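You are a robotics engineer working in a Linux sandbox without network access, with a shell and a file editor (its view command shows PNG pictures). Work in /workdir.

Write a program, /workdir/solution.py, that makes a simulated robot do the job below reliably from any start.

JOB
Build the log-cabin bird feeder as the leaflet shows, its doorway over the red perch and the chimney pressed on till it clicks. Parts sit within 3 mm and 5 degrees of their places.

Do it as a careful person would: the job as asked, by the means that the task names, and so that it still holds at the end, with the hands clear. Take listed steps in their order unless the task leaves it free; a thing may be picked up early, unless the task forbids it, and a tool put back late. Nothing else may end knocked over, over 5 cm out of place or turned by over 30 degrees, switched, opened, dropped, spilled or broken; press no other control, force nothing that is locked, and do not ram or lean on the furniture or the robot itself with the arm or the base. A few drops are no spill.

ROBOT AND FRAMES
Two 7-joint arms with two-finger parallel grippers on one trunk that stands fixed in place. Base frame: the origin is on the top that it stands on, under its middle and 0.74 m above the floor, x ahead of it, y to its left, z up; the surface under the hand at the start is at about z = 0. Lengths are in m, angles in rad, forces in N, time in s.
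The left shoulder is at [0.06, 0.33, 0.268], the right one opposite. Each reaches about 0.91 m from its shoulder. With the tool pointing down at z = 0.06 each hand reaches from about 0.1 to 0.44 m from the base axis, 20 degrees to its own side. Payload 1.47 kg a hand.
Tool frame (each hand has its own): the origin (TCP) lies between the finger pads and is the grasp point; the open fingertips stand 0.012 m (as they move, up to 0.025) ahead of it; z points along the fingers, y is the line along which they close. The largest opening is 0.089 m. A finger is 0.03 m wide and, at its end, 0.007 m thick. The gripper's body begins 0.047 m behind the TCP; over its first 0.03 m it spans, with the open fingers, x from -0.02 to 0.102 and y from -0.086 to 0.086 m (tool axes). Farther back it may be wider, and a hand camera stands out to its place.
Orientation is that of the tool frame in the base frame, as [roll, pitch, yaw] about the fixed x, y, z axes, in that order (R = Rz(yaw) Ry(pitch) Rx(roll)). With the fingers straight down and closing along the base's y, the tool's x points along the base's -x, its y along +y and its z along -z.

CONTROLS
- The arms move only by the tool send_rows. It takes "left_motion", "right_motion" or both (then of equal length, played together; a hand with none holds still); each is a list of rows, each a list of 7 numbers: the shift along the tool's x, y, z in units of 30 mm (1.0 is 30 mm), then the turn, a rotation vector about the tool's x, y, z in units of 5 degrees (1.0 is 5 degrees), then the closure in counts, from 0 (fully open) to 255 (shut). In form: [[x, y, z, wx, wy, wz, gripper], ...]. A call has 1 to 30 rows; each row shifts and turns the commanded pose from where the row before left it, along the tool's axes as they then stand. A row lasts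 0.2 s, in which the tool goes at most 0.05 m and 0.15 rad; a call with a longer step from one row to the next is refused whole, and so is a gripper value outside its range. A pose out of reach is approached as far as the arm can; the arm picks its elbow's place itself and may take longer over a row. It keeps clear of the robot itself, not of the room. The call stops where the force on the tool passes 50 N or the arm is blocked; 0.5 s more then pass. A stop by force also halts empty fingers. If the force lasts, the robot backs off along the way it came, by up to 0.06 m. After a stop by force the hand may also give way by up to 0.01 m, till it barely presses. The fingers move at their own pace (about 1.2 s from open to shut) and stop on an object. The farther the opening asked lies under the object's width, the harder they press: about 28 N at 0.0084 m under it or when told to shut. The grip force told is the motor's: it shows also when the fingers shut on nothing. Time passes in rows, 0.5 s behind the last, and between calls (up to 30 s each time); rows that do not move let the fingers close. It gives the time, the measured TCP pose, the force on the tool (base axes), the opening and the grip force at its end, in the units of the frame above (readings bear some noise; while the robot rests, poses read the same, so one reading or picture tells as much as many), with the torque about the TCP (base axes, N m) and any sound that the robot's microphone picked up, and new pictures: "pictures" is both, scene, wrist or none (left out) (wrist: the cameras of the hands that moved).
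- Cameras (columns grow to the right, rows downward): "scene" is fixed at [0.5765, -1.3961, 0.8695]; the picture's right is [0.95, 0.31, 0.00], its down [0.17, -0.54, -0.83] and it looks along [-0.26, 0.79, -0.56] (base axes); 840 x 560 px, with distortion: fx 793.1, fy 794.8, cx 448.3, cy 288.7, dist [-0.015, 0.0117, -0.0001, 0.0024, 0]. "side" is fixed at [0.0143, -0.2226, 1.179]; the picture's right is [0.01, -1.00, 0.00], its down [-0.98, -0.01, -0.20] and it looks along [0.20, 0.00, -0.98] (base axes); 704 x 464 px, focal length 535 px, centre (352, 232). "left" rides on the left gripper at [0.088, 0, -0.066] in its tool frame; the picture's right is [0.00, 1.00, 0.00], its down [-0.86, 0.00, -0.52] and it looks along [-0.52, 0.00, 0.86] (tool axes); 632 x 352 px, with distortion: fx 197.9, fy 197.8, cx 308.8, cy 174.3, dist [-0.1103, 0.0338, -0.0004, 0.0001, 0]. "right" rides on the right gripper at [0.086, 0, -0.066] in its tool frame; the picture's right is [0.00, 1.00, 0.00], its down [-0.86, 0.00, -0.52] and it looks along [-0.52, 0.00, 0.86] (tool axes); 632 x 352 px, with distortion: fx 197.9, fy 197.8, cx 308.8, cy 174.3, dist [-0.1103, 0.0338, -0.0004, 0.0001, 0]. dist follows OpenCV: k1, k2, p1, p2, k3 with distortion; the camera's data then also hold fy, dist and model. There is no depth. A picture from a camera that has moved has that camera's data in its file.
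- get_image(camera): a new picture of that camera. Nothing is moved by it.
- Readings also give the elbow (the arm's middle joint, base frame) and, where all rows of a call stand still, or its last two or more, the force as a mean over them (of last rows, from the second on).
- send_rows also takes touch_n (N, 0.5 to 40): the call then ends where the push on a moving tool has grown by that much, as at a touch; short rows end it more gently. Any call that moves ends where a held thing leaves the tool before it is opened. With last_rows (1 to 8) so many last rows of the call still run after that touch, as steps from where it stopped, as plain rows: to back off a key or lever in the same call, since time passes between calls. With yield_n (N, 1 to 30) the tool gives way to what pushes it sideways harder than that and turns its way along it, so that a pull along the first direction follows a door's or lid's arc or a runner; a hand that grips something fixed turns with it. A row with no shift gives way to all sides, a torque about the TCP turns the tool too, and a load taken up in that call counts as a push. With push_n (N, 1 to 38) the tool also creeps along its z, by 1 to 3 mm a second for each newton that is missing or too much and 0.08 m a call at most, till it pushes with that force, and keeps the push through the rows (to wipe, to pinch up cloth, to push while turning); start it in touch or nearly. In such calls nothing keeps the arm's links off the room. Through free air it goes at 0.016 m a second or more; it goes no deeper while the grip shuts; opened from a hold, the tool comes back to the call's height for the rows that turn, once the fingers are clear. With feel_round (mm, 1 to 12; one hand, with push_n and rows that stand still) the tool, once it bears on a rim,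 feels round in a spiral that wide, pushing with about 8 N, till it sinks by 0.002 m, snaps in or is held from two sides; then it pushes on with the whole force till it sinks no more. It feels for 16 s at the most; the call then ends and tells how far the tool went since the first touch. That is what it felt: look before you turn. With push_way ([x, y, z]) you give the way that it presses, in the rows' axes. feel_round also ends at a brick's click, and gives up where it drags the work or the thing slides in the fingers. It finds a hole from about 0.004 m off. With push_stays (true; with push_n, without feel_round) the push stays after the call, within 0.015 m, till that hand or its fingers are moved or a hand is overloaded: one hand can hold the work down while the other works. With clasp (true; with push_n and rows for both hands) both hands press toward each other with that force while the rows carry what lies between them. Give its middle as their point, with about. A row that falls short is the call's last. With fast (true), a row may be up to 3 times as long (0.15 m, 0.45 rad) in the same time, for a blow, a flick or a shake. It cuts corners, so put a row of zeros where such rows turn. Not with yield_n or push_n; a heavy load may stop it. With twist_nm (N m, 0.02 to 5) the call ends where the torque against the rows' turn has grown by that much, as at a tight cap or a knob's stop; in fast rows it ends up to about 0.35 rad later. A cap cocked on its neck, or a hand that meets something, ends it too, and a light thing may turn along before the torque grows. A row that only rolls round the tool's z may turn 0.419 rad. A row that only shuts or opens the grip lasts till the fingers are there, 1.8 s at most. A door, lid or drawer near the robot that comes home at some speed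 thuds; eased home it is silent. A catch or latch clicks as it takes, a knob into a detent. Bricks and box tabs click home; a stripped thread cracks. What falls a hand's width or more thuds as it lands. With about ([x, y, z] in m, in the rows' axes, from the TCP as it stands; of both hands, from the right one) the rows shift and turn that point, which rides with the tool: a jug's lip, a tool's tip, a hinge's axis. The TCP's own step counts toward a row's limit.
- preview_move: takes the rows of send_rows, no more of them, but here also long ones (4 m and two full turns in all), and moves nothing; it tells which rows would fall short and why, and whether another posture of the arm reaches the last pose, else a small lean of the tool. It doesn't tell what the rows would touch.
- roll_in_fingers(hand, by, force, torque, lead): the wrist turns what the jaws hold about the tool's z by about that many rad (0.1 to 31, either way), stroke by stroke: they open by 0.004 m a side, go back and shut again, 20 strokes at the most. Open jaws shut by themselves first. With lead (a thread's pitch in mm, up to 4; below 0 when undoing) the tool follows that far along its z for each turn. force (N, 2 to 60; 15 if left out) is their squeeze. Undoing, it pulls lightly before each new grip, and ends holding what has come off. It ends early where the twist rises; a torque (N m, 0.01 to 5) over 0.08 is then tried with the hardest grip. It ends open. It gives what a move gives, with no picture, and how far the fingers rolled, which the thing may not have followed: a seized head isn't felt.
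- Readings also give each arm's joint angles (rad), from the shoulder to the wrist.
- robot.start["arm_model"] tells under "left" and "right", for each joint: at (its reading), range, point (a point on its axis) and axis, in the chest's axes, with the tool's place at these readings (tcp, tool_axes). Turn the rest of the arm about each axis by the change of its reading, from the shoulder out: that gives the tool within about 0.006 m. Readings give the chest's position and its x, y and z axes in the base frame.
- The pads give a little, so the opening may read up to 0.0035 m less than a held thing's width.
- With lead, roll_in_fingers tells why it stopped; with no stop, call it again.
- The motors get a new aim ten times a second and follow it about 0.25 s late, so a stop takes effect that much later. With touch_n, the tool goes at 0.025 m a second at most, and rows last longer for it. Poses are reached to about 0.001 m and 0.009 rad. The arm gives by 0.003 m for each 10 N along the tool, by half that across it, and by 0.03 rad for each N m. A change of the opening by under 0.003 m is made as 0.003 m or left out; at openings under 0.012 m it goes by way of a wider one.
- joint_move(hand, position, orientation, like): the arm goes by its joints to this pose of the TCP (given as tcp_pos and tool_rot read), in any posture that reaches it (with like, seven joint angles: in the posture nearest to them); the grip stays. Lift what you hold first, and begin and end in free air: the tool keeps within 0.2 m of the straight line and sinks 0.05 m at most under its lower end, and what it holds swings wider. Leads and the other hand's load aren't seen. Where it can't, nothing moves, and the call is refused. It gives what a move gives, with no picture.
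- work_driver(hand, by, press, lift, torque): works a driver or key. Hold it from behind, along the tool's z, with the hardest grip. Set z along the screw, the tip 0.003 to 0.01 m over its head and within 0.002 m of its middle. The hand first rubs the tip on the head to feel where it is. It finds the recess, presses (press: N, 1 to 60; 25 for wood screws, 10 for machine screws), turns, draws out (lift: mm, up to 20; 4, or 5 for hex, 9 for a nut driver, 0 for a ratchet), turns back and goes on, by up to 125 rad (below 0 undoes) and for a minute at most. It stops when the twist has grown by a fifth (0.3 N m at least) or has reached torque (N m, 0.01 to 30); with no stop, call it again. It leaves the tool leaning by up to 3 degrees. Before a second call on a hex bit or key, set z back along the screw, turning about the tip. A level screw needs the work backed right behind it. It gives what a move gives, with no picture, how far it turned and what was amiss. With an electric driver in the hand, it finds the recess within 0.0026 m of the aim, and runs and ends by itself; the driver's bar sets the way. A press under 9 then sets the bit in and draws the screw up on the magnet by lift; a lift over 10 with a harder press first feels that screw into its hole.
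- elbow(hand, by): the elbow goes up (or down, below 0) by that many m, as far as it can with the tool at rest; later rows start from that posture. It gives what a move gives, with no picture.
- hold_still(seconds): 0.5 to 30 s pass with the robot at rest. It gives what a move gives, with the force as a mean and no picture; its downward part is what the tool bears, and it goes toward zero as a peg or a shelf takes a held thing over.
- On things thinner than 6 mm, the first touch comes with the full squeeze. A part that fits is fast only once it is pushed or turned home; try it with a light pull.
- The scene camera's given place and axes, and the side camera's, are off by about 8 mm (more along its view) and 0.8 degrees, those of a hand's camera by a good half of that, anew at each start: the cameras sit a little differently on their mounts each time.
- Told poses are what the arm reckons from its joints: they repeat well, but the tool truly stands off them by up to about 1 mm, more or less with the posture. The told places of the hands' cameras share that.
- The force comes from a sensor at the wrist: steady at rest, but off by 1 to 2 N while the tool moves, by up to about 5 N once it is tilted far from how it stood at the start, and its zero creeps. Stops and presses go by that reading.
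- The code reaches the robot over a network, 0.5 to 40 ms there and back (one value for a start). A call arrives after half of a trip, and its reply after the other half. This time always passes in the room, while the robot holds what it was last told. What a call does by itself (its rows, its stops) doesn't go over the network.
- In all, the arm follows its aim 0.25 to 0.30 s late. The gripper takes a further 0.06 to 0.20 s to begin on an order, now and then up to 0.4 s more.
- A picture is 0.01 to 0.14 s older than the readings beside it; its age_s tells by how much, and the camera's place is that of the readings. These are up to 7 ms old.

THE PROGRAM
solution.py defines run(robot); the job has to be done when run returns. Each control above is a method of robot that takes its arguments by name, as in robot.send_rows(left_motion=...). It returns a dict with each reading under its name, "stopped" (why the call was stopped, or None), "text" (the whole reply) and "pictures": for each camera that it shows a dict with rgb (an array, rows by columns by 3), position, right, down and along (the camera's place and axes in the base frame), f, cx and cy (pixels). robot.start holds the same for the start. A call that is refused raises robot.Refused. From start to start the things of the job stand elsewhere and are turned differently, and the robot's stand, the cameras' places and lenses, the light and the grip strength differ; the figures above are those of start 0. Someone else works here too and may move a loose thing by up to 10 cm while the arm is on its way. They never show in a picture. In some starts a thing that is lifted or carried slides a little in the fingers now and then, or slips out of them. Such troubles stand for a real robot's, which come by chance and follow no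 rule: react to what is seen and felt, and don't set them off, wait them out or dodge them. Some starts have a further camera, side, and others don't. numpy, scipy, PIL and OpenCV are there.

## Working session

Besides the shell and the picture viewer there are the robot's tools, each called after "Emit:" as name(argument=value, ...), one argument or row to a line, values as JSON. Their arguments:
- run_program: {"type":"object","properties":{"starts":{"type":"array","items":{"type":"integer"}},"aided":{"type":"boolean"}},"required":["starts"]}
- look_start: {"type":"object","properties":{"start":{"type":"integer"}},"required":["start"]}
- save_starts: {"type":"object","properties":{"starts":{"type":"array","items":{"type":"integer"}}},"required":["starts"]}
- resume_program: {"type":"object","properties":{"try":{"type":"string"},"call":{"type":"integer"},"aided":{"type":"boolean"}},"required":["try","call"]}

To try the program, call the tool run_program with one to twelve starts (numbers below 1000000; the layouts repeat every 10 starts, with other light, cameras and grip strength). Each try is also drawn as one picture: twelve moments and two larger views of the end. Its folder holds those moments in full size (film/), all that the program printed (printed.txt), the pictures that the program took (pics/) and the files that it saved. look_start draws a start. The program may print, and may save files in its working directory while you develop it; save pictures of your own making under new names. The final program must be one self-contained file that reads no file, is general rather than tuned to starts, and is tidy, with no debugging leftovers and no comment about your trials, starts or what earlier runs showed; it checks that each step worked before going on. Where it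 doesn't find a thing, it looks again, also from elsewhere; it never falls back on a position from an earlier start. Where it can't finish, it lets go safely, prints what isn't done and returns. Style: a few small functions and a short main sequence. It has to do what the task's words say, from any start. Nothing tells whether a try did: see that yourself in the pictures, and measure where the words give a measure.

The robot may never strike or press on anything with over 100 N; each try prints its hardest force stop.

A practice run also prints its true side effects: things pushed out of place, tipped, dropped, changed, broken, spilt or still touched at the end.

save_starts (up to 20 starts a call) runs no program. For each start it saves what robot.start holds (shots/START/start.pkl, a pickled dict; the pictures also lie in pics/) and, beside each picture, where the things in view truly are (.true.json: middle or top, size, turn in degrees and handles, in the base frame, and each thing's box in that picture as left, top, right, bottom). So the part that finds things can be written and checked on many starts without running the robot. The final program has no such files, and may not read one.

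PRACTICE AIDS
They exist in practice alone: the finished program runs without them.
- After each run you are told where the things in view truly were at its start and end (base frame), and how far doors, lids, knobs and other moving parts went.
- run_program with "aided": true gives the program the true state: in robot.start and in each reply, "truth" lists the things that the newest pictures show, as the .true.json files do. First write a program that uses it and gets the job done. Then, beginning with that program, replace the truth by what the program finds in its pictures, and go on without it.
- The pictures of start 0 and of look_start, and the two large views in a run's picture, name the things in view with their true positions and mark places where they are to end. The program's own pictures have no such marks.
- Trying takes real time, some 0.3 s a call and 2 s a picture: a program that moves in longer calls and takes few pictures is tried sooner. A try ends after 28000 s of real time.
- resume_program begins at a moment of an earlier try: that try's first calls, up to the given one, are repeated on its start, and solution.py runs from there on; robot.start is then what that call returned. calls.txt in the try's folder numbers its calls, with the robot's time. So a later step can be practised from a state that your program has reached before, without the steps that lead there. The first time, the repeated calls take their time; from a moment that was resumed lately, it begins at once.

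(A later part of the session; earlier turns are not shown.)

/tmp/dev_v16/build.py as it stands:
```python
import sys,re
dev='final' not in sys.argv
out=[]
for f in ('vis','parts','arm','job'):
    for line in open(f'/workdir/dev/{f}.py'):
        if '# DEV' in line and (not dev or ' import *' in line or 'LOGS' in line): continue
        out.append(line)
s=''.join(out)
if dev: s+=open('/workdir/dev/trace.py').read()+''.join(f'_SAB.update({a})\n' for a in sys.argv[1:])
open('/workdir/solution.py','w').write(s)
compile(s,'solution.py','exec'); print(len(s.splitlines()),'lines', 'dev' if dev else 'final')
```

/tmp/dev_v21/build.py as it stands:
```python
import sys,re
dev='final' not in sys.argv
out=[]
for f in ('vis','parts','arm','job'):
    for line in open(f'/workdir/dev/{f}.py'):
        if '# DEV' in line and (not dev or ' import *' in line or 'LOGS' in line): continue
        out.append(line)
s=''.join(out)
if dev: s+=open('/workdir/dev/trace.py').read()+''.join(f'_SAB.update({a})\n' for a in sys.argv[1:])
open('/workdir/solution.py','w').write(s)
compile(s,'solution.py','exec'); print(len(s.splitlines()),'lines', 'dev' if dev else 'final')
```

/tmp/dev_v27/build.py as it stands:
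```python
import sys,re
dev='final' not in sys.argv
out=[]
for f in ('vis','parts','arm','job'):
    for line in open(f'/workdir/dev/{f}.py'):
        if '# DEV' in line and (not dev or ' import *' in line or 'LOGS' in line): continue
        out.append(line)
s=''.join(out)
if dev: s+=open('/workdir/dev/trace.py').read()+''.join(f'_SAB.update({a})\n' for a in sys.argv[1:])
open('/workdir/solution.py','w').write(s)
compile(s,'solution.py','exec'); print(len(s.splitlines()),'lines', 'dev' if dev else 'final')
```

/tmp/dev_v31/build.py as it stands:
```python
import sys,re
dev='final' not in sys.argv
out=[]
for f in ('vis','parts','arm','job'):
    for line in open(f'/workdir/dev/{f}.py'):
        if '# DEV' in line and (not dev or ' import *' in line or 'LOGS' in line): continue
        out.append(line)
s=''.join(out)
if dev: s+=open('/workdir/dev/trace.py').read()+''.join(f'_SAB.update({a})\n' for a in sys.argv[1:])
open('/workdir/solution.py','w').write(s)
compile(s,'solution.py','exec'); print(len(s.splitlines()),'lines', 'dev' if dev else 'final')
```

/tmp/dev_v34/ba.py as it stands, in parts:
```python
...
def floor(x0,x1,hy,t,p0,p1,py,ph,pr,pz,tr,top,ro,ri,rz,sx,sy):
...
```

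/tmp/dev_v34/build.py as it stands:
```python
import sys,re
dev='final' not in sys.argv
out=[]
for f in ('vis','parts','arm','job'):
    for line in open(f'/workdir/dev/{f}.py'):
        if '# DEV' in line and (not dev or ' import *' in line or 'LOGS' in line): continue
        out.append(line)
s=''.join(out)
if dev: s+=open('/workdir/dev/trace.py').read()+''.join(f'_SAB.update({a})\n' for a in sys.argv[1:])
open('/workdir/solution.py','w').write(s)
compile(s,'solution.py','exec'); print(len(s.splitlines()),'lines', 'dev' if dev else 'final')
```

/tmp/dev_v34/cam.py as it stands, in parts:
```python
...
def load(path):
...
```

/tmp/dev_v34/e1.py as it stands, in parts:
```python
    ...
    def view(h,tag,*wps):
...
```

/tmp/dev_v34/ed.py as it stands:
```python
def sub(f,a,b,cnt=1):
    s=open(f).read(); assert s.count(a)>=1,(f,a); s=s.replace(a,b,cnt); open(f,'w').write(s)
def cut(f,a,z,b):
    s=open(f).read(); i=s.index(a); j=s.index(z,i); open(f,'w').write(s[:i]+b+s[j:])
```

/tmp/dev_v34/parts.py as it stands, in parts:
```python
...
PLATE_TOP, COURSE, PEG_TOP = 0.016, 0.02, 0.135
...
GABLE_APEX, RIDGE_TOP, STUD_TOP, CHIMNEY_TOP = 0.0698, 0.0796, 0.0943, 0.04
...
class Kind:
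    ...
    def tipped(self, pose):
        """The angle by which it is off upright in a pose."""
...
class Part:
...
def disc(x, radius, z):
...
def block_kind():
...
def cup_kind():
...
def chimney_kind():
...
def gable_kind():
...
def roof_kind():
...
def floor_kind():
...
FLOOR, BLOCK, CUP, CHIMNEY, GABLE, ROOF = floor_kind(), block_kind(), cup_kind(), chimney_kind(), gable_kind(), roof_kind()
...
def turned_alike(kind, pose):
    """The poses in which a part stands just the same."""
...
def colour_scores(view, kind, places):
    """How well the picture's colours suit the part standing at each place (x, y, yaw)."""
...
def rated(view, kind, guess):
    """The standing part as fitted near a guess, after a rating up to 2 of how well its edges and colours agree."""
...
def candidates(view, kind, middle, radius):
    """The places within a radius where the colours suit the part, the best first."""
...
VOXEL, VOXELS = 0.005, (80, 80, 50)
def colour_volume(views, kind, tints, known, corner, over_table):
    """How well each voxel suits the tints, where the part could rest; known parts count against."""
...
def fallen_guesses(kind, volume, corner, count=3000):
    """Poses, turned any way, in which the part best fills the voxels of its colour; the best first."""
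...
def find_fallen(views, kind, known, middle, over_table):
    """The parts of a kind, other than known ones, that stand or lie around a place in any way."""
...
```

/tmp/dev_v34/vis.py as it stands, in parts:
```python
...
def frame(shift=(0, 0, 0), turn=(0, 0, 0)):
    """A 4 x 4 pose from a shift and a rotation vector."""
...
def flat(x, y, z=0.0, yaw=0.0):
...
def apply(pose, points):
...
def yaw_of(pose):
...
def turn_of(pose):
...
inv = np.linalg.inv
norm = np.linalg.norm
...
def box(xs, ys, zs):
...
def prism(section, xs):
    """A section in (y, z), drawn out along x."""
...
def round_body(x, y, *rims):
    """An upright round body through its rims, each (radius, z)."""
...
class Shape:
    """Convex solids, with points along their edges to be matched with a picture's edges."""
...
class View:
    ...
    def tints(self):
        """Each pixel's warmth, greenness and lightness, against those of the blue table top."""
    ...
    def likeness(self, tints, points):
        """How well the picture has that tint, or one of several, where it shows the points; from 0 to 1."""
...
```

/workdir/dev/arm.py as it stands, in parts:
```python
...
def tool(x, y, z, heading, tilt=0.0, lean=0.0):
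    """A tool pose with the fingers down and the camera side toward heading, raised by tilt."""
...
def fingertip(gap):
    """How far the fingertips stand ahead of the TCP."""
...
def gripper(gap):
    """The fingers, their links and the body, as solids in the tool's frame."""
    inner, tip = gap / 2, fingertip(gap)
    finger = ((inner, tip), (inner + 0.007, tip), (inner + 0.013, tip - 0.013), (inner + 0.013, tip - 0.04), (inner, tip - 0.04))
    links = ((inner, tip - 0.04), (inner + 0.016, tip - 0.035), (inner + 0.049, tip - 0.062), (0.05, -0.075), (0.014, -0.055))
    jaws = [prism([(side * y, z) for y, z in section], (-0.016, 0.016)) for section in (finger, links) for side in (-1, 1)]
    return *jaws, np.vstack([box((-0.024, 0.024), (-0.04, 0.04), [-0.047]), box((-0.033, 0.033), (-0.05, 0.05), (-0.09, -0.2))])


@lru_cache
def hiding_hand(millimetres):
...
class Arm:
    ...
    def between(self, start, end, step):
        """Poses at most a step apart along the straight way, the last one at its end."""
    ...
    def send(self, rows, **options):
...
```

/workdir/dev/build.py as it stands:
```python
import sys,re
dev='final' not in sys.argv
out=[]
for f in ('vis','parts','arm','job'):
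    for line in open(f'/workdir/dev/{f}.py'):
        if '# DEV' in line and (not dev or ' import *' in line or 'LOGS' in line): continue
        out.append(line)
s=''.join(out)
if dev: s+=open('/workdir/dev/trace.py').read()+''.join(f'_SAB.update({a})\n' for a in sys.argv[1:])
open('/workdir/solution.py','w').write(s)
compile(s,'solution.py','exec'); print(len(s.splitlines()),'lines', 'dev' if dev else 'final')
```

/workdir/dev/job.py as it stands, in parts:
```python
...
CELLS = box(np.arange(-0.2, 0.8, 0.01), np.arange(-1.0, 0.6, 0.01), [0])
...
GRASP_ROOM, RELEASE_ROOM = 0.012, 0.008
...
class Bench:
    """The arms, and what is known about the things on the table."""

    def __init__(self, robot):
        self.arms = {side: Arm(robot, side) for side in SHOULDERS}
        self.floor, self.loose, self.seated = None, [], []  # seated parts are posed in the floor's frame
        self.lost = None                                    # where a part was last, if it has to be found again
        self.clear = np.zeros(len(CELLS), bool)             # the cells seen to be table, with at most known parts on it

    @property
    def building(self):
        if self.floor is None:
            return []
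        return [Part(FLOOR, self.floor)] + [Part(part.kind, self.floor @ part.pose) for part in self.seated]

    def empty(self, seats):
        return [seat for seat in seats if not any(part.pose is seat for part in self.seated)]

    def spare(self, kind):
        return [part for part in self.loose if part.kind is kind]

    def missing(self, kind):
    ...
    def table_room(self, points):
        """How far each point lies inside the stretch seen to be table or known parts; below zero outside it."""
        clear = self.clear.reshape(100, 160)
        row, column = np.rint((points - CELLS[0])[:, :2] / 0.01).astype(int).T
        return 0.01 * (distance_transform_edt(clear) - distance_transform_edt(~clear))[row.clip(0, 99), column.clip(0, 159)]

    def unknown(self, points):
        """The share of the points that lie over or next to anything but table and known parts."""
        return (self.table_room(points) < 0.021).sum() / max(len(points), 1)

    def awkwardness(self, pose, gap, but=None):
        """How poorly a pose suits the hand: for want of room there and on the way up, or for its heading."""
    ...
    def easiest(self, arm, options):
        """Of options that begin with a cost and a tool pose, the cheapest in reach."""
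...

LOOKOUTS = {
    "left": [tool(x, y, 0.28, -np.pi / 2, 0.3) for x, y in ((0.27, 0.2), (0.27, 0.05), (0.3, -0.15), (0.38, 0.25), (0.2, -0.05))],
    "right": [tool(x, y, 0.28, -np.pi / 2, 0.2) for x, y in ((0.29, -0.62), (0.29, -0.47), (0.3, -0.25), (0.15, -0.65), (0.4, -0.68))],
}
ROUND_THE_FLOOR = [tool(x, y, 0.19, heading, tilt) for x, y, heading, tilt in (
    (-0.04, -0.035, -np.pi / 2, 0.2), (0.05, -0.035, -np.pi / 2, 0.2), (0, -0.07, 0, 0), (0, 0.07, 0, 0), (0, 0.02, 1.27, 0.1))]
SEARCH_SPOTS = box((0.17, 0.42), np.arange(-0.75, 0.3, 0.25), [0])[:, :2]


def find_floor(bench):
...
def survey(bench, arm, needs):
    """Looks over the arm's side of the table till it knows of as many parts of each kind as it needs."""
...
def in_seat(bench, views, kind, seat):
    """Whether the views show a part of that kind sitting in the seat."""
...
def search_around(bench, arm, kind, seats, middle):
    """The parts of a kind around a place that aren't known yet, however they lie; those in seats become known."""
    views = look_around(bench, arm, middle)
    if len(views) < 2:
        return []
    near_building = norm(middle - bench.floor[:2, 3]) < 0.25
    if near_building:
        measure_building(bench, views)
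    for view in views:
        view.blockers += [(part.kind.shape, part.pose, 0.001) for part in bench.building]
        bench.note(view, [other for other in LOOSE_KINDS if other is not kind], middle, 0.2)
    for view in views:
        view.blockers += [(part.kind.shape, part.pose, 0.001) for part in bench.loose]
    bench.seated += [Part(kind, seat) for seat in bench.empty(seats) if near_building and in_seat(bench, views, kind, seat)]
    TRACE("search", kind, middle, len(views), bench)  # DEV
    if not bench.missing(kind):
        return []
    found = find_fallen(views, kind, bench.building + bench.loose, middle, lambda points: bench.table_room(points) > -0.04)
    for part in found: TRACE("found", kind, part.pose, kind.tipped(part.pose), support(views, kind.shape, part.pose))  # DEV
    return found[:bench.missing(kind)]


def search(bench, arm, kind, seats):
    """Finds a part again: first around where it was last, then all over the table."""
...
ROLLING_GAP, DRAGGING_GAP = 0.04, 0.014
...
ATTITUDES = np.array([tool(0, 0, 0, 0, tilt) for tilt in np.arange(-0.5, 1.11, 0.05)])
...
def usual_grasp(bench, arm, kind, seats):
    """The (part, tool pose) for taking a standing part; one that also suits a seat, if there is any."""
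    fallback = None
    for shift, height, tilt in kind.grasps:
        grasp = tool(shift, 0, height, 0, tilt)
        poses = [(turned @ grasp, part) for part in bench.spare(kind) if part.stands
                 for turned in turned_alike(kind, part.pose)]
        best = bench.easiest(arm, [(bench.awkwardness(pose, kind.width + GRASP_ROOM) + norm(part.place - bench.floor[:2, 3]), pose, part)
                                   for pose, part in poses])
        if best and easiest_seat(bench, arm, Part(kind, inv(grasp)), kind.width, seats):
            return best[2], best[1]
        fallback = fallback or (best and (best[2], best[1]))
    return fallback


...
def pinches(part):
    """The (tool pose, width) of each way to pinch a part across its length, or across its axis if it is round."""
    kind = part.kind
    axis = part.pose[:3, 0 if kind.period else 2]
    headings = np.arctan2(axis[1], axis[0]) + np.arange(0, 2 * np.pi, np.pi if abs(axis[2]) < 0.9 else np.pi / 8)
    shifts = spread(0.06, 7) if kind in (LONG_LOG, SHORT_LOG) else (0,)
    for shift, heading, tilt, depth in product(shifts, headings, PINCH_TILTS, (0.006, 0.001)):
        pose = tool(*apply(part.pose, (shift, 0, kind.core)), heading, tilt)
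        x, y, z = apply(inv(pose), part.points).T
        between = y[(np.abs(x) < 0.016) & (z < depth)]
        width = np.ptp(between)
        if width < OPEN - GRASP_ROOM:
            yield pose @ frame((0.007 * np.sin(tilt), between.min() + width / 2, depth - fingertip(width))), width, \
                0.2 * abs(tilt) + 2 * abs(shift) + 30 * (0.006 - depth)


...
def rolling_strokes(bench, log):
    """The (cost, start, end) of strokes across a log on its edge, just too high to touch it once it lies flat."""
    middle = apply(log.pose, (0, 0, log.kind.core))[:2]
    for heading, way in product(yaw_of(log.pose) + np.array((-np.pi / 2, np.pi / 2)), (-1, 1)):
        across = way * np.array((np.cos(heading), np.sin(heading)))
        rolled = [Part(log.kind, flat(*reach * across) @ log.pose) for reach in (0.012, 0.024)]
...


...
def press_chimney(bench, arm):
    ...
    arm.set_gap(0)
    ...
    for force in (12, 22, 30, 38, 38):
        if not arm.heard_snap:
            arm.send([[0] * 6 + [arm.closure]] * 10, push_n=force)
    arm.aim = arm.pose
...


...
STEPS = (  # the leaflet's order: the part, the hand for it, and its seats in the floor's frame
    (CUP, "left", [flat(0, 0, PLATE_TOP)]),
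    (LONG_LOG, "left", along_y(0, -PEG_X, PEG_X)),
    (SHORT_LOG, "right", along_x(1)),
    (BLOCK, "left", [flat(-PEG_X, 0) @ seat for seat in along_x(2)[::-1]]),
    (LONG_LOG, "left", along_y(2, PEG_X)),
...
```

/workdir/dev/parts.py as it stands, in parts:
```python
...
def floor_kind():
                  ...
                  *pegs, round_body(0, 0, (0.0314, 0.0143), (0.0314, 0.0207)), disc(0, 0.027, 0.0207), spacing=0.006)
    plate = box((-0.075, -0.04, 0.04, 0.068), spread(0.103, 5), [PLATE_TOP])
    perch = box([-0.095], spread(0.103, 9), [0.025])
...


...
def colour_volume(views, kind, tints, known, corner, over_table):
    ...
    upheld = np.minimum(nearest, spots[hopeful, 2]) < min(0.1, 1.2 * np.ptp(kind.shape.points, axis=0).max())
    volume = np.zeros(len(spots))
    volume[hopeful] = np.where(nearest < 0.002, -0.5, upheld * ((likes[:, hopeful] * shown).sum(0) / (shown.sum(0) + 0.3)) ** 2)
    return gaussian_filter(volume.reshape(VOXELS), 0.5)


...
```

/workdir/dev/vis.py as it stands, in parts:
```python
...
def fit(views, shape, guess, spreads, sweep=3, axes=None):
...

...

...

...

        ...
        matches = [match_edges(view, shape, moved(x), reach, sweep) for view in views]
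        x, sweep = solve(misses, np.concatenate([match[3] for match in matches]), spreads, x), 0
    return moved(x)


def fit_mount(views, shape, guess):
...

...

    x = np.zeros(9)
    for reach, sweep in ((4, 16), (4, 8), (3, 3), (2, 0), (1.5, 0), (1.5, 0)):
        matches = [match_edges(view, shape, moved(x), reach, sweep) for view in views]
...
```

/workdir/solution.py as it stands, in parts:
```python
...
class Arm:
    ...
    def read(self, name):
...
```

```bash
cd /workdir && python3 dev/build.py final && (python3 -m pyflakes solution.py || true) 2>&1 | head; awk 'length>120{print FILENAME":"FNR": "length}' solution.py | wc -l; awk 'length>120{print FNR": "$0}' solution.py | cut -c1-170; python3 - <<'EOF'
import ast,re
s=open('/workdir/solution.py').read(); t=ast.parse(s)
names=set()
for n in ast.walk(t):
    if isinstance(n,(ast.FunctionDef,ast.ClassDef)): names.add(n.name)
    if isinstance(n,ast.Name) and isinstance(n.ctx,ast.Store): names.add(n.id)
    if isinstance(n,ast.arg): names.add(n.arg)
    if isinstance(n,ast.alias): names.add(n.asname or n.name)
print([n for n in names if len(re.findall(r'\b'+re.escape(n)+r'\b',s))<2])
EOF
```

```text
1474 lines final
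python3.13: No module named pyflakes
33
173:             beyond = np.maximum(np.maximum(ranges[..., 0] - self.tints, self.tints - ranges[..., 1]), 0) / (0.1, 0.035, 0.2)
287:         x = solve(misses, np.concatenate([match[3] for match in matches]), [0.005] * 3 + [0.01] * 3 + [0.02, 0.02, 0.1], x)
362:     section = [(side * y, z) for side in (-1, 1) for y, z in ((0.0072, 0), (0.012, 0.005), (0.012, 0.015), (0.0072, COURSE))]
404:     shape = Shape(*panels, box(length, (-0.0154, 0.0154), (0.055, RIDGE_TOP)), round_body(0, 0, (0.004, RIDGE_TOP), (0.004, STUD_TOP)))
414:     shape = Shape(box((-0.1, 0.074), (-0.1092, 0.1092), (0, 0.0143)), box((-0.0992, -0.0896), (-0.1097, 0.1097), (0.0143, 0.0251)),
421: FLOOR, BLOCK, CUP, CHIMNEY, GABLE, ROOF = floor_kind(), block_kind(), cup_kind(), chimney_kind(), gable_kind(), roof_kind()
473:     scores = np.concatenate([colour_scores(view, kind, chunk) for chunk in np.array_split(places, len(places) // 20000 + 1)])
495:     ratings = [rated(view, kind, guess) for kind in kinds for guess in islice(candidates(view, kind, middle, radius), 12)]
521:     volume[hopeful] = np.where(nearest < 0.002, -0.5, upheld * ((likes[:, hopeful] * shown).sum(0) / (shown.sum(0) + 0.3)) ** 2)
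534:     places = corner + VOXEL * np.transpose(np.unravel_index(random.choice(odds.size, count, p=odds / odds.sum()), VOXELS))
542:         places[better], turns[better], scores[better] = new_places[better], new_turns.as_quat()[better], new_scores[better]
573:             inside, outside = (view.likeness(part.kind.tints, apply(part.pose, points[beyond])) for points in (inner, outer))
600:         guesses += islice(fallen_guesses(kind, colour_volume(views, kind, tints, known, corner, over_table), corner), 40)
654:     finger = ((inner, tip), (inner + 0.007, tip), (inner + 0.013, tip - 0.013), (inner + 0.013, tip - 0.04), (inner, tip - 0.04))
655:     links = ((inner, tip - 0.04), (inner + 0.016, tip - 0.035), (inner + 0.049, tip - 0.062), (0.05, -0.075), (0.014, -0.055))
656:     jaws = [prism([(side * y, z) for y, z in section], (-0.016, 0.016)) for section in (finger, links) for side in (-1, 1)]
657:     return *jaws, np.vstack([box((-0.024, 0.024), (-0.04, 0.04), [-0.047]), box((-0.033, 0.033), (-0.05, 0.05), (-0.09, -0.2))])
734:         return [[*map(float, move[:3, 3] / 0.03), *map(float, turn_of(move) / np.radians(5)), self.closure] for move in moves]
852:         return 0.01 * (distance_transform_edt(clear) - distance_transform_edt(~clear))[row.clip(0, 99), column.clip(0, 159)]
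934:     "left": [tool(x, y, 0.28, -np.pi / 2, 0.3) for x, y in ((0.27, 0.2), (0.27, 0.05), (0.3, -0.15), (0.38, 0.25), (0.2, -0.05))],
935:     "right": [tool(x, y, 0.28, -np.pi / 2, 0.2) for x, y in ((0.29, -0.62), (0.29, -0.47), (0.3, -0.25), (0.15, -0.65), (0.4, -0.68))],
938:     (-0.04, -0.035, -np.pi / 2, 0.2), (0.05, -0.035, -np.pi / 2, 0.2), (0, -0.07, 0, 0), (0, 0.07, 0, 0), (0, 0.02, 1.27, 0.1))]
1027:         poses = [flat(*middle, 0, heading) @ tool(shift, 0, 0.25, 0, tilt) for shift, tilt in ((0.05, 0), (0, 0.2), (0.1, -0.2))]
1047:     bench.seated += [Part(kind, seat) for seat in bench.empty(seats) if near_building and in_seat(bench, views, kind, seat)]
1050:     found = find_fallen(views, kind, bench.building + bench.loose, middle, lambda points: bench.table_room(points) > -0.04)
1078:     poses = [(bench.floor @ turned @ inv(load.pose), seat, turned) for seat in seats for turned in turned_alike(load.kind, seat)]
1089:         best = bench.easiest(arm, [(bench.awkwardness(pose, kind.width + GRASP_ROOM) + norm(part.place - bench.floor[:2, 3]), pose, part)
1102:     costs = [load.kind.tipped(attitude @ load.pose) for attitude in ATTITUDES] + 40 * cores * (load.kind not in (GABLE, ROOF))
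1179:             start, end = (tool(*middle + reach * across, 0.0227 + fingertip(ROLLING_GAP), heading) for reach in (-0.009, 0.04))
1271: NUDGES = [(reach * np.cos(way), reach * np.sin(way)) for reach in (0.0012, 0.0022) for way in np.radians((180, 0, 120, 300, 240, 60))]
1339:     spots = box(np.arange(0.1, 0.5, 0.02), np.arange(-0.8, 0.3, 0.02), yaw_of(arm.aim) + np.radians(np.arange(-135, 181, 45)))
1342:     for x, y, heading in sorted(spots, key=lambda spot: norm((spot - (*arm.aim[:2, 3], yaw_of(arm.aim))) * (1, 1, 0.05))):
1443:         survey(bench, bench.arms[side], [kind for kind, hand_for_it, seats in STEPS for _ in seats if hand_for_it == side])
['run']
```

View /workdir/runs/035_start41/film.png

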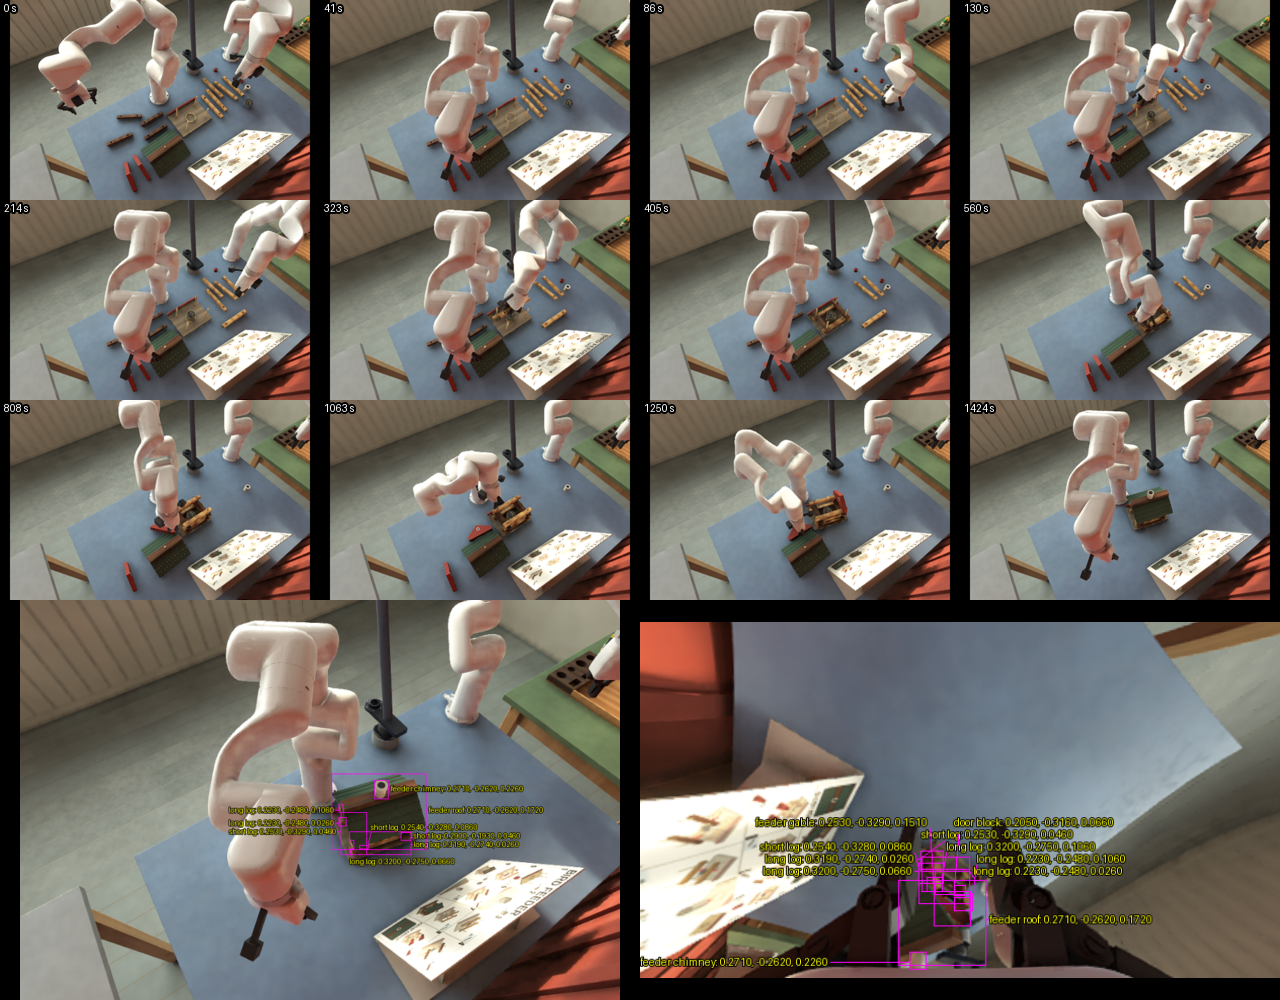

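```bash
cd /workdir && cat > dev/w1.py <<'EOF'
import glob,re,sys,collections,numpy as np
D=collections.defaultdict(list)
for pat in sys.argv[1:]:
  for d in sorted(glob.glob(f'/workdir/runs/{pat}*')):
    L=open(d+'/log.txt').read().splitlines(); k=None; prev=None
    for i,l in enumerate(L):
        if l.startswith('step'): k=re.sub(r'\.0|,| \[[^]]*\]$','',l[5:]); pre=None
        if l.startswith(' floor'):
            v=[float(x) for x in re.findall(r'-?\d+\.\d+',l)]
            if v[6]<0.5: continue
            if L[i-1].startswith(' check'):
                if pre is not None and F is not None: D[k].append(pre+v[:2]+[v[5]]+F)
            else: pre=v[:2]
        if l.startswith(' seated'):
            F=[float(x) for x in re.search(r'F\[([^]]*)\]',L[i-1]).group(1).split(',')][:2]
for k,v in D.items():
    v=np.array(v); f=lambda a:' '.join(f'{m:5.1f}±{s:.1f}' for m,s in zip(np.median(a,0),1.48*np.median(abs(a-np.median(a,0)),0)))
    print(f'{k:26s}{len(v):3d} pre',f(v[:,:2]),'| post',f(v[:,2:5]),'| F',f(v[:,5:]))
EOF
python3 dev/w1.py 031 033 034 035
```

```text
seed cup [0 0 16]          18 pre   0.0±0.3   0.1±0.2 | post   0.1±0.4   0.0±0.2   0.0±0.0 | F   0.2±0.4   0.0±0.3
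long log [-50 0 16]        19 pre   0.1±0.3  -0.2±0.3 | post   0.1±0.1  -0.2±0.3   0.0±0.1 | F   0.2±0.4  -0.1±0.4
long log [50 0 16]         18 pre  -0.1±0.4   0.1±0.4 | post   0.2±0.1  -0.2±0.4  -0.1±0.1 | F  -0.3±0.4   0.3±0.7
short log [0 70 36]        19 pre  -0.1±0.4   0.3±0.4 | post   0.2±0.3   0.1±0.1  -0.1±0.0 | F  -0.1±0.4  -0.2±0.4
short log [0 -70 36]       19 pre   0.0±0.3  -0.3±0.3 | post   0.3±0.3  -0.1±0.1   0.1±0.1 | F  -0.1±0.4   0.0±0.3
door block [-50 -70 56]    19 pre  -0.3±0.6  -0.1±0.3 | post  -0.1±0.1  -0.1±0.3   0.0±0.1 | F   0.1±0.3   0.0±0.1
door block [-50 70 56]     19 pre  -0.2±0.3   0.3±0.3 | post   0.0±0.1  -0.1±0.1   0.0±0.0 | F   0.2±0.1   0.2±0.3
long log [50 0 56]         19 pre   0.2±0.4   0.2±0.3 | post   0.0±0.1  -0.2±0.3  -0.1±0.1 | F   0.0±0.3   0.3±0.4
short log [0 70 76]        19 pre   0.0±0.4   0.2±0.4 | post   0.3±0.1   0.1±0.3   0.0±0.1 | F  -0.4±0.3  -0.4±0.3
short log [0 -70 76]       19 pre  -0.2±0.3  -0.5±0.4 | post   0.0±0.3   0.2±0.3   0.0±0.1 | F  -0.2±0.6  -0.1±0.3
long log [-50 0 96]        19 pre  -0.1±0.4   0.2±0.3 | post  -0.1±0.1  -0.3±0.1   0.0±0.1 | F   0.3±0.3   0.5±0.6
long log [50 0 96]         19 pre   0.2±0.6   0.1±0.3 | post   0.2±0.3  -0.3±0.1  -0.1±0.1 | F   0.0±0.4   0.3±0.3
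gable [0 70 116]           21 pre   0.5±0.4   0.2±0.6 | post   0.1±0.3   0.2±0.3   0.0±0.1 | F  -0.5±0.4  -0.3±0.7
gable [0 -70 116]          10 pre   0.2±0.5  -0.5±0.6 | post   0.1±0.3   0.2±0.2  -0.1±0.2 | F  -0.5±0.7  -0.1±0.7
chimney [0 0 205.6]        10 pre   0.3±0.4   0.1±0.3 | post   0.0±0.3   0.2±0.4   0.0±0.0 | F   0.2±0.2   0.1±0.4
```

```bash
cd /workdir/dev && python3 - <<'EOF'
from ed import *
V,P,A,J='vis.py','parts.py','arm.py','job.py'
sub(V,'''            beyond = np.maximum(np.maximum(ranges[..., 0] - self.tints, self.tints - ranges[..., 1]), 0) / (0.1, 0.035, 0.2)
''','''            beyond = (self.tints - self.tints.clip(ranges[..., 0], ranges[..., 1])) / (0.1, 0.035, 0.2)
''')
sub(V,'''    x = np.zeros(9)
''','''    x, spreads = np.zeros(9), [0.005] * 3 + [0.01] * 3 + [0.02, 0.02, 0.1]
''')
sub(V,'''matches]), [0.005] * 3 + [0.01] * 3 + [0.02, 0.02, 0.1], x)''','''matches]), spreads, x)''')
sub(P,'''    section = [(side * y, z) for side in (-1, 1) for y, z in ((0.0072, 0), (0.012, 0.005), (0.012, 0.015), (0.0072, COURSE))]
''','''    flank = ((0.0072, 0), (0.012, 0.005), (0.012, 0.015), (0.0072, COURSE))
    section = [(side * y, z) for side in (-1, 1) for y, z in flank]
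''')
sub(P,'''    shape = Shape(*panels, box(length, (-0.0154, 0.0154), (0.055, RIDGE_TOP)), round_body(0, 0, (0.004, RIDGE_TOP), (0.004, STUD_TOP)))
''','''    stud = round_body(0, 0, (0.004, RIDGE_TOP), (0.004, STUD_TOP))
    shape = Shape(*panels, box(length, (-0.0154, 0.0154), (0.055, RIDGE_TOP)), stud)
''')
cut(P,'    shape = Shape(box((-0.1, 0.074)','    plate = box(','''    board = box((-0.1, 0.074), (-0.1092, 0.1092), (0, 0.0143))
    bar = box((-0.0992, -0.0896), (-0.1097, 0.1097), (0.0143, 0.0251))
    ring = round_body(0, 0, (0.0314, 0.0143), (0.0314, 0.0207)), disc(0, 0.027, 0.0207)
    shape = Shape(board, bar, *pegs, *ring, spacing=0.006)
''')
sub(P,'''FLOOR, BLOCK, CUP, CHIMNEY, GABLE, ROOF = floor_kind(), block_kind(), cup_kind(), chimney_kind(), gable_kind(), roof_kind()
''','''FLOOR, BLOCK, CUP = floor_kind(), block_kind(), cup_kind()
GABLE, ROOF, CHIMNEY = gable_kind(), roof_kind(), chimney_kind()
''')
sub(P,'''    scores = np.concatenate([colour_scores(view, kind, chunk) for chunk in np.array_split(places, len(places) // 20000 + 1)])
''','''    chunks = np.array_split(places, len(places) // 20000 + 1)
    scores = np.concatenate([colour_scores(view, kind, chunk) for chunk in chunks])
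''')
sub(P,'''    ratings = [rated(view, kind, guess) for kind in kinds for guess in islice(candidates(view, kind, middle, radius), 12)]
''','''    ratings = [rated(view, kind, guess)
               for kind in kinds for guess in islice(candidates(view, kind, middle, radius), 12)]
''')
sub(P,'''    volume = np.zeros(len(spots))
    volume[hopeful] = np.where(nearest < 0.002, -0.5, upheld * ((likes[:, hopeful] * shown).sum(0) / (shown.sum(0) + 0.3)) ** 2)
''','''    agreed = (likes[:, hopeful] * shown).sum(0) / (shown.sum(0) + 0.3)
    volume = np.zeros(len(spots))
    volume[hopeful] = np.where(nearest < 0.002, -0.5, upheld * agreed ** 2)
''')
sub(P,'''    places = corner + VOXEL * np.transpose(np.unravel_index(random.choice(odds.size, count, p=odds / odds.sum()), VOXELS))
''','''    drawn = random.choice(odds.size, count, p=odds / odds.sum())
    places = corner + VOXEL * np.transpose(np.unravel_index(drawn, VOXELS))
''')
sub(P,'''        places[better], turns[better], scores[better] = new_places[better], new_turns.as_quat()[better], new_scores[better]
''','''        for kept, new in ((places, new_places), (turns, new_turns.as_quat()), (scores, new_scores)):
            kept[better] = new[better]
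''')
sub(P,'''            inside, outside = (view.likeness(part.kind.tints, apply(part.pose, points[beyond])) for points in (inner, outer))
''','''            inside, outside = (view.likeness(part.kind.tints, apply(part.pose, points[beyond]))
                               for points in (inner, outer))
''')
sub(P,'''        guesses += islice(fallen_guesses(kind, colour_volume(views, kind, tints, known, corner, over_table), corner), 40)
''','''        volume = colour_volume(views, kind, tints, known, corner, over_table)
        guesses += islice(fallen_guesses(kind, volume, corner), 40)
''')
cut(A,'    inner, tip = gap / 2, fingertip(gap)','@lru_cache','''    pad = np.array((gap / 2, fingertip(gap)))
    finger = pad + ((0, 0), (0.007, 0), (0.013, -0.013), (0.013, -0.04), (0, -0.04))
    links = np.vstack([pad + ((0, -0.04), (0.016, -0.035), (0.049, -0.062)), (0.05, -0.075), (0.014, -0.055)])
    jaws = [prism(section * (side, 1), (-0.016, 0.016)) for section in (finger, links) for side in (-1, 1)]
    front, back = box((-0.024, 0.024), (-0.04, 0.04), [-0.047]), box((-0.033, 0.033), (-0.05, 0.05), (-0.09, -0.2))
    return *jaws, np.vstack([front, back])


''')
sub(A,'''        return [[*map(float, move[:3, 3] / 0.03), *map(float, turn_of(move) / np.radians(5)), self.closure] for move in moves]
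''','''        return [(move[:3, 3] / 0.03).tolist() + (turn_of(move) / np.radians(5)).tolist() + [self.closure]
                for move in moves]
''')
sub(J,'''        clear = self.clear.reshape(100, 160)
        row, column = np.rint((points - CELLS[0])[:, :2] / 0.01).astype(int).T
        return 0.01 * (distance_transform_edt(clear) - distance_transform_edt(~clear))[row.clip(0, 99), column.clip(0, 159)]
''','''        clear = self.clear.reshape(100, 160)
        room = 0.01 * (distance_transform_edt(clear) - distance_transform_edt(~clear))
        row, column = np.rint((points - CELLS[0])[:, :2] / 0.01).astype(int).T
        return room[row.clip(0, 99), column.clip(0, 159)]
''')
cut(J,'LOOKOUTS = {','SEARCH_SPOTS','''LOOKOUTS = {
    "left": [tool(x, y, 0.28, -np.pi / 2, 0.3)
             for x, y in ((0.27, 0.2), (0.27, 0.05), (0.3, -0.15), (0.38, 0.25), (0.2, -0.05))],
    "right": [tool(x, y, 0.28, -np.pi / 2, 0.2)
              for x, y in ((0.29, -0.62), (0.29, -0.47), (0.3, -0.25), (0.15, -0.65), (0.4, -0.68))],
}
ROUND_THE_FLOOR = [tool(-0.04, -0.035, 0.19, -np.pi / 2, 0.2), tool(0.05, -0.035, 0.19, -np.pi / 2, 0.2),
                   tool(0, -0.07, 0.19, 0), tool(0, 0.07, 0.19, 0), tool(0, 0.02, 0.19, 1.27, 0.1)]
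''')
sub(J,'''        poses = [flat(*middle, 0, heading) @ tool(shift, 0, 0.25, 0, tilt) for shift, tilt in ((0.05, 0), (0, 0.2), (0.1, -0.2))]
''','''        poses = [flat(*middle, 0, heading) @ tool(shift, 0, 0.25, 0, tilt)
                 for shift, tilt in ((0.05, 0), (0, 0.2), (0.1, -0.2))]
''')
sub(J,'''    bench.seated += [Part(kind, seat) for seat in bench.empty(seats) if near_building and in_seat(bench, views, kind, seat)]
''','''    if near_building:
        bench.seated += [Part(kind, seat) for seat in bench.empty(seats) if in_seat(bench, views, kind, seat)]
''')
sub(J,'''    found = find_fallen(views, kind, bench.building + bench.loose, middle, lambda points: bench.table_room(points) > -0.04)
''','''    found = find_fallen(views, kind, bench.building + bench.loose, middle, bench.over_table)
''')
sub(J,'''    def unknown(self, points):''','''    def over_table(self, points):
        return self.table_room(points) > -0.04

    def unknown(self, points):''')
sub(J,'''    poses = [(bench.floor @ turned @ inv(load.pose), seat, turned) for seat in seats for turned in turned_alike(load.kind, seat)]
''','''    poses = [(bench.floor @ turned @ inv(load.pose), seat, turned)
             for seat in seats for turned in turned_alike(load.kind, seat)]
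''')
sub(J,'''        poses = [(turned @ grasp, part) for part in bench.spare(kind) if part.stands
                 for turned in turned_alike(kind, part.pose)]
        best = bench.easiest(arm, [(bench.awkwardness(pose, kind.width + GRASP_ROOM) + norm(part.place - bench.floor[:2, 3]), pose, part)
                                   for pose, part in poses])
''','''        poses = [(norm(part.place - bench.floor[:2, 3]), turned @ grasp, part)
                 for part in bench.spare(kind) if part.stands for turned in turned_alike(kind, part.pose)]
        best = bench.easiest(arm, [(way + bench.awkwardness(pose, kind.width + GRASP_ROOM), pose, part)
                                   for way, pose, part in poses])
''')
sub(J,'''    costs = [load.kind.tipped(attitude @ load.pose) for attitude in ATTITUDES] + 40 * cores * (load.kind not in (GABLE, ROOF))
''','''    tips = np.array([load.kind.tipped(attitude @ load.pose) for attitude in ATTITUDES])
    costs = tips if load.kind in (GABLE, ROOF) else tips + 40 * cores
''')
sub(J,'''            start, end = (tool(*middle + reach * across, 0.0227 + fingertip(ROLLING_GAP), heading) for reach in (-0.009, 0.04))
''','''            start, end = (tool(*middle + reach * across, height, heading) for reach in (-0.009, 0.04))
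''')
sub(J,'''    middle = apply(log.pose, (0, 0, log.kind.core))[:2]
''','''    middle, height = apply(log.pose, (0, 0, log.kind.core))[:2], 0.0227 + fingertip(ROLLING_GAP)
''')
sub(J,'''NUDGES = [(reach * np.cos(way), reach * np.sin(way)) for reach in (0.0012, 0.0022) for way in np.radians((180, 0, 120, 300, 240, 60))]
''','''NUDGES = [(reach * np.cos(way), reach * np.sin(way))
          for reach in (0.0012, 0.0022) for way in np.radians((180, 0, 120, 300, 240, 60))]
''')
sub(J,'''    spots = box(np.arange(0.1, 0.5, 0.02), np.arange(-0.8, 0.3, 0.02), yaw_of(arm.aim) + np.radians(np.arange(-135, 181, 45)))
''','''    here = (*arm.aim[:2, 3], yaw_of(arm.aim))
    spots = box(np.arange(0.1, 0.5, 0.02), np.arange(-0.8, 0.3, 0.02), here[2] + np.radians(np.arange(-135, 181, 45)))
''')
sub(J,'''norm((spot - (*arm.aim[:2, 3], yaw_of(arm.aim))) * (1, 1, 0.05))):''','''norm((spot - here) * (1, 1, 0.05))):''')
sub(J,'''        survey(bench, bench.arms[side], [kind for kind, hand_for_it, seats in STEPS for _ in seats if hand_for_it == side])
''','''        survey(bench, bench.arms[side], [kind for kind, user, seats in STEPS for _ in seats if user == side])
''')
sub(J,'''            yield pose @ frame((0.007 * np.sin(tilt), between.min() + width / 2, depth - fingertip(width))), width, \\
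                0.2 * abs(tilt) + 2 * abs(shift) + 30 * (0.006 - depth)
''','''            centred = pose @ frame((0.007 * np.sin(tilt), between.min() + width / 2, depth - fingertip(width)))
            yield centred, width, 0.2 * abs(tilt) + 2 * abs(shift) + 30 * (0.006 - depth)
''')
sub(J,'"""The (tool pose, width) of each way to pinch','"""The (tool pose, width, cost) of each way to pinch')
sub(J,'''        if not arm.heard_snap:
            arm.send(''','''        if not bench.clicked:
            arm.send(''')
sub(J,'''    if not arm.heard_snap:
        raise''','''    if not bench.clicked:
        raise''')
sub(J,'''    def empty(self, seats):''','''    @property
    def clicked(self):
        return any(arm.heard_snap for arm in self.arms.values())

    def empty(self, seats):''')
EOF
cd .. && python3 dev/build.py final && awk 'length>120{print FNR": "$0}' solution.py | cut -c1-170; cd dev; python3 f3.py | head -3; python3 k3.py 2>&1 | tail -3 | cut -c1-200
```

```text
1504 lines final
[('roof', array([ 0.386, -0.498])), ('gable', array([ 0.385, -0.653])), ('chimney', array([0.348, 0.184])), ('gable', array([ 0.372, -0.633]))]
28 False
0.63 [ 0.386 -0.661  0.092 -1.541  0.    -0.   ] [ 0.446 -0.659  0.092 -1.541  0.    -0.   ] True
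032_start36 ['long log 0.36 0.48 False', 'long log 0.34 0.63 False', 'short log 0.38 0.18 False', 'short log 0.34 0.38 False', 'short log 0.35 0.02 False']
032_start37 ['short log 0.39 0.17 False']
033_start44 ['seed cup 0.63 0.99 True', 'seed cup 0.64 0.99 True', 'seed cup 0.65 0.97 True', 'seed cup 0.64 0.99 True', 'seed cup 0.81 0.98 True']
```

```bash
cd /workdir && rm -rf /tmp/dev_v36 && cp -r dev /tmp/dev_v36 && python3 dev/build.py "p=0.22,kinds=None,most=3,rows=(2,24)"
```

```text
1676 lines dev
```

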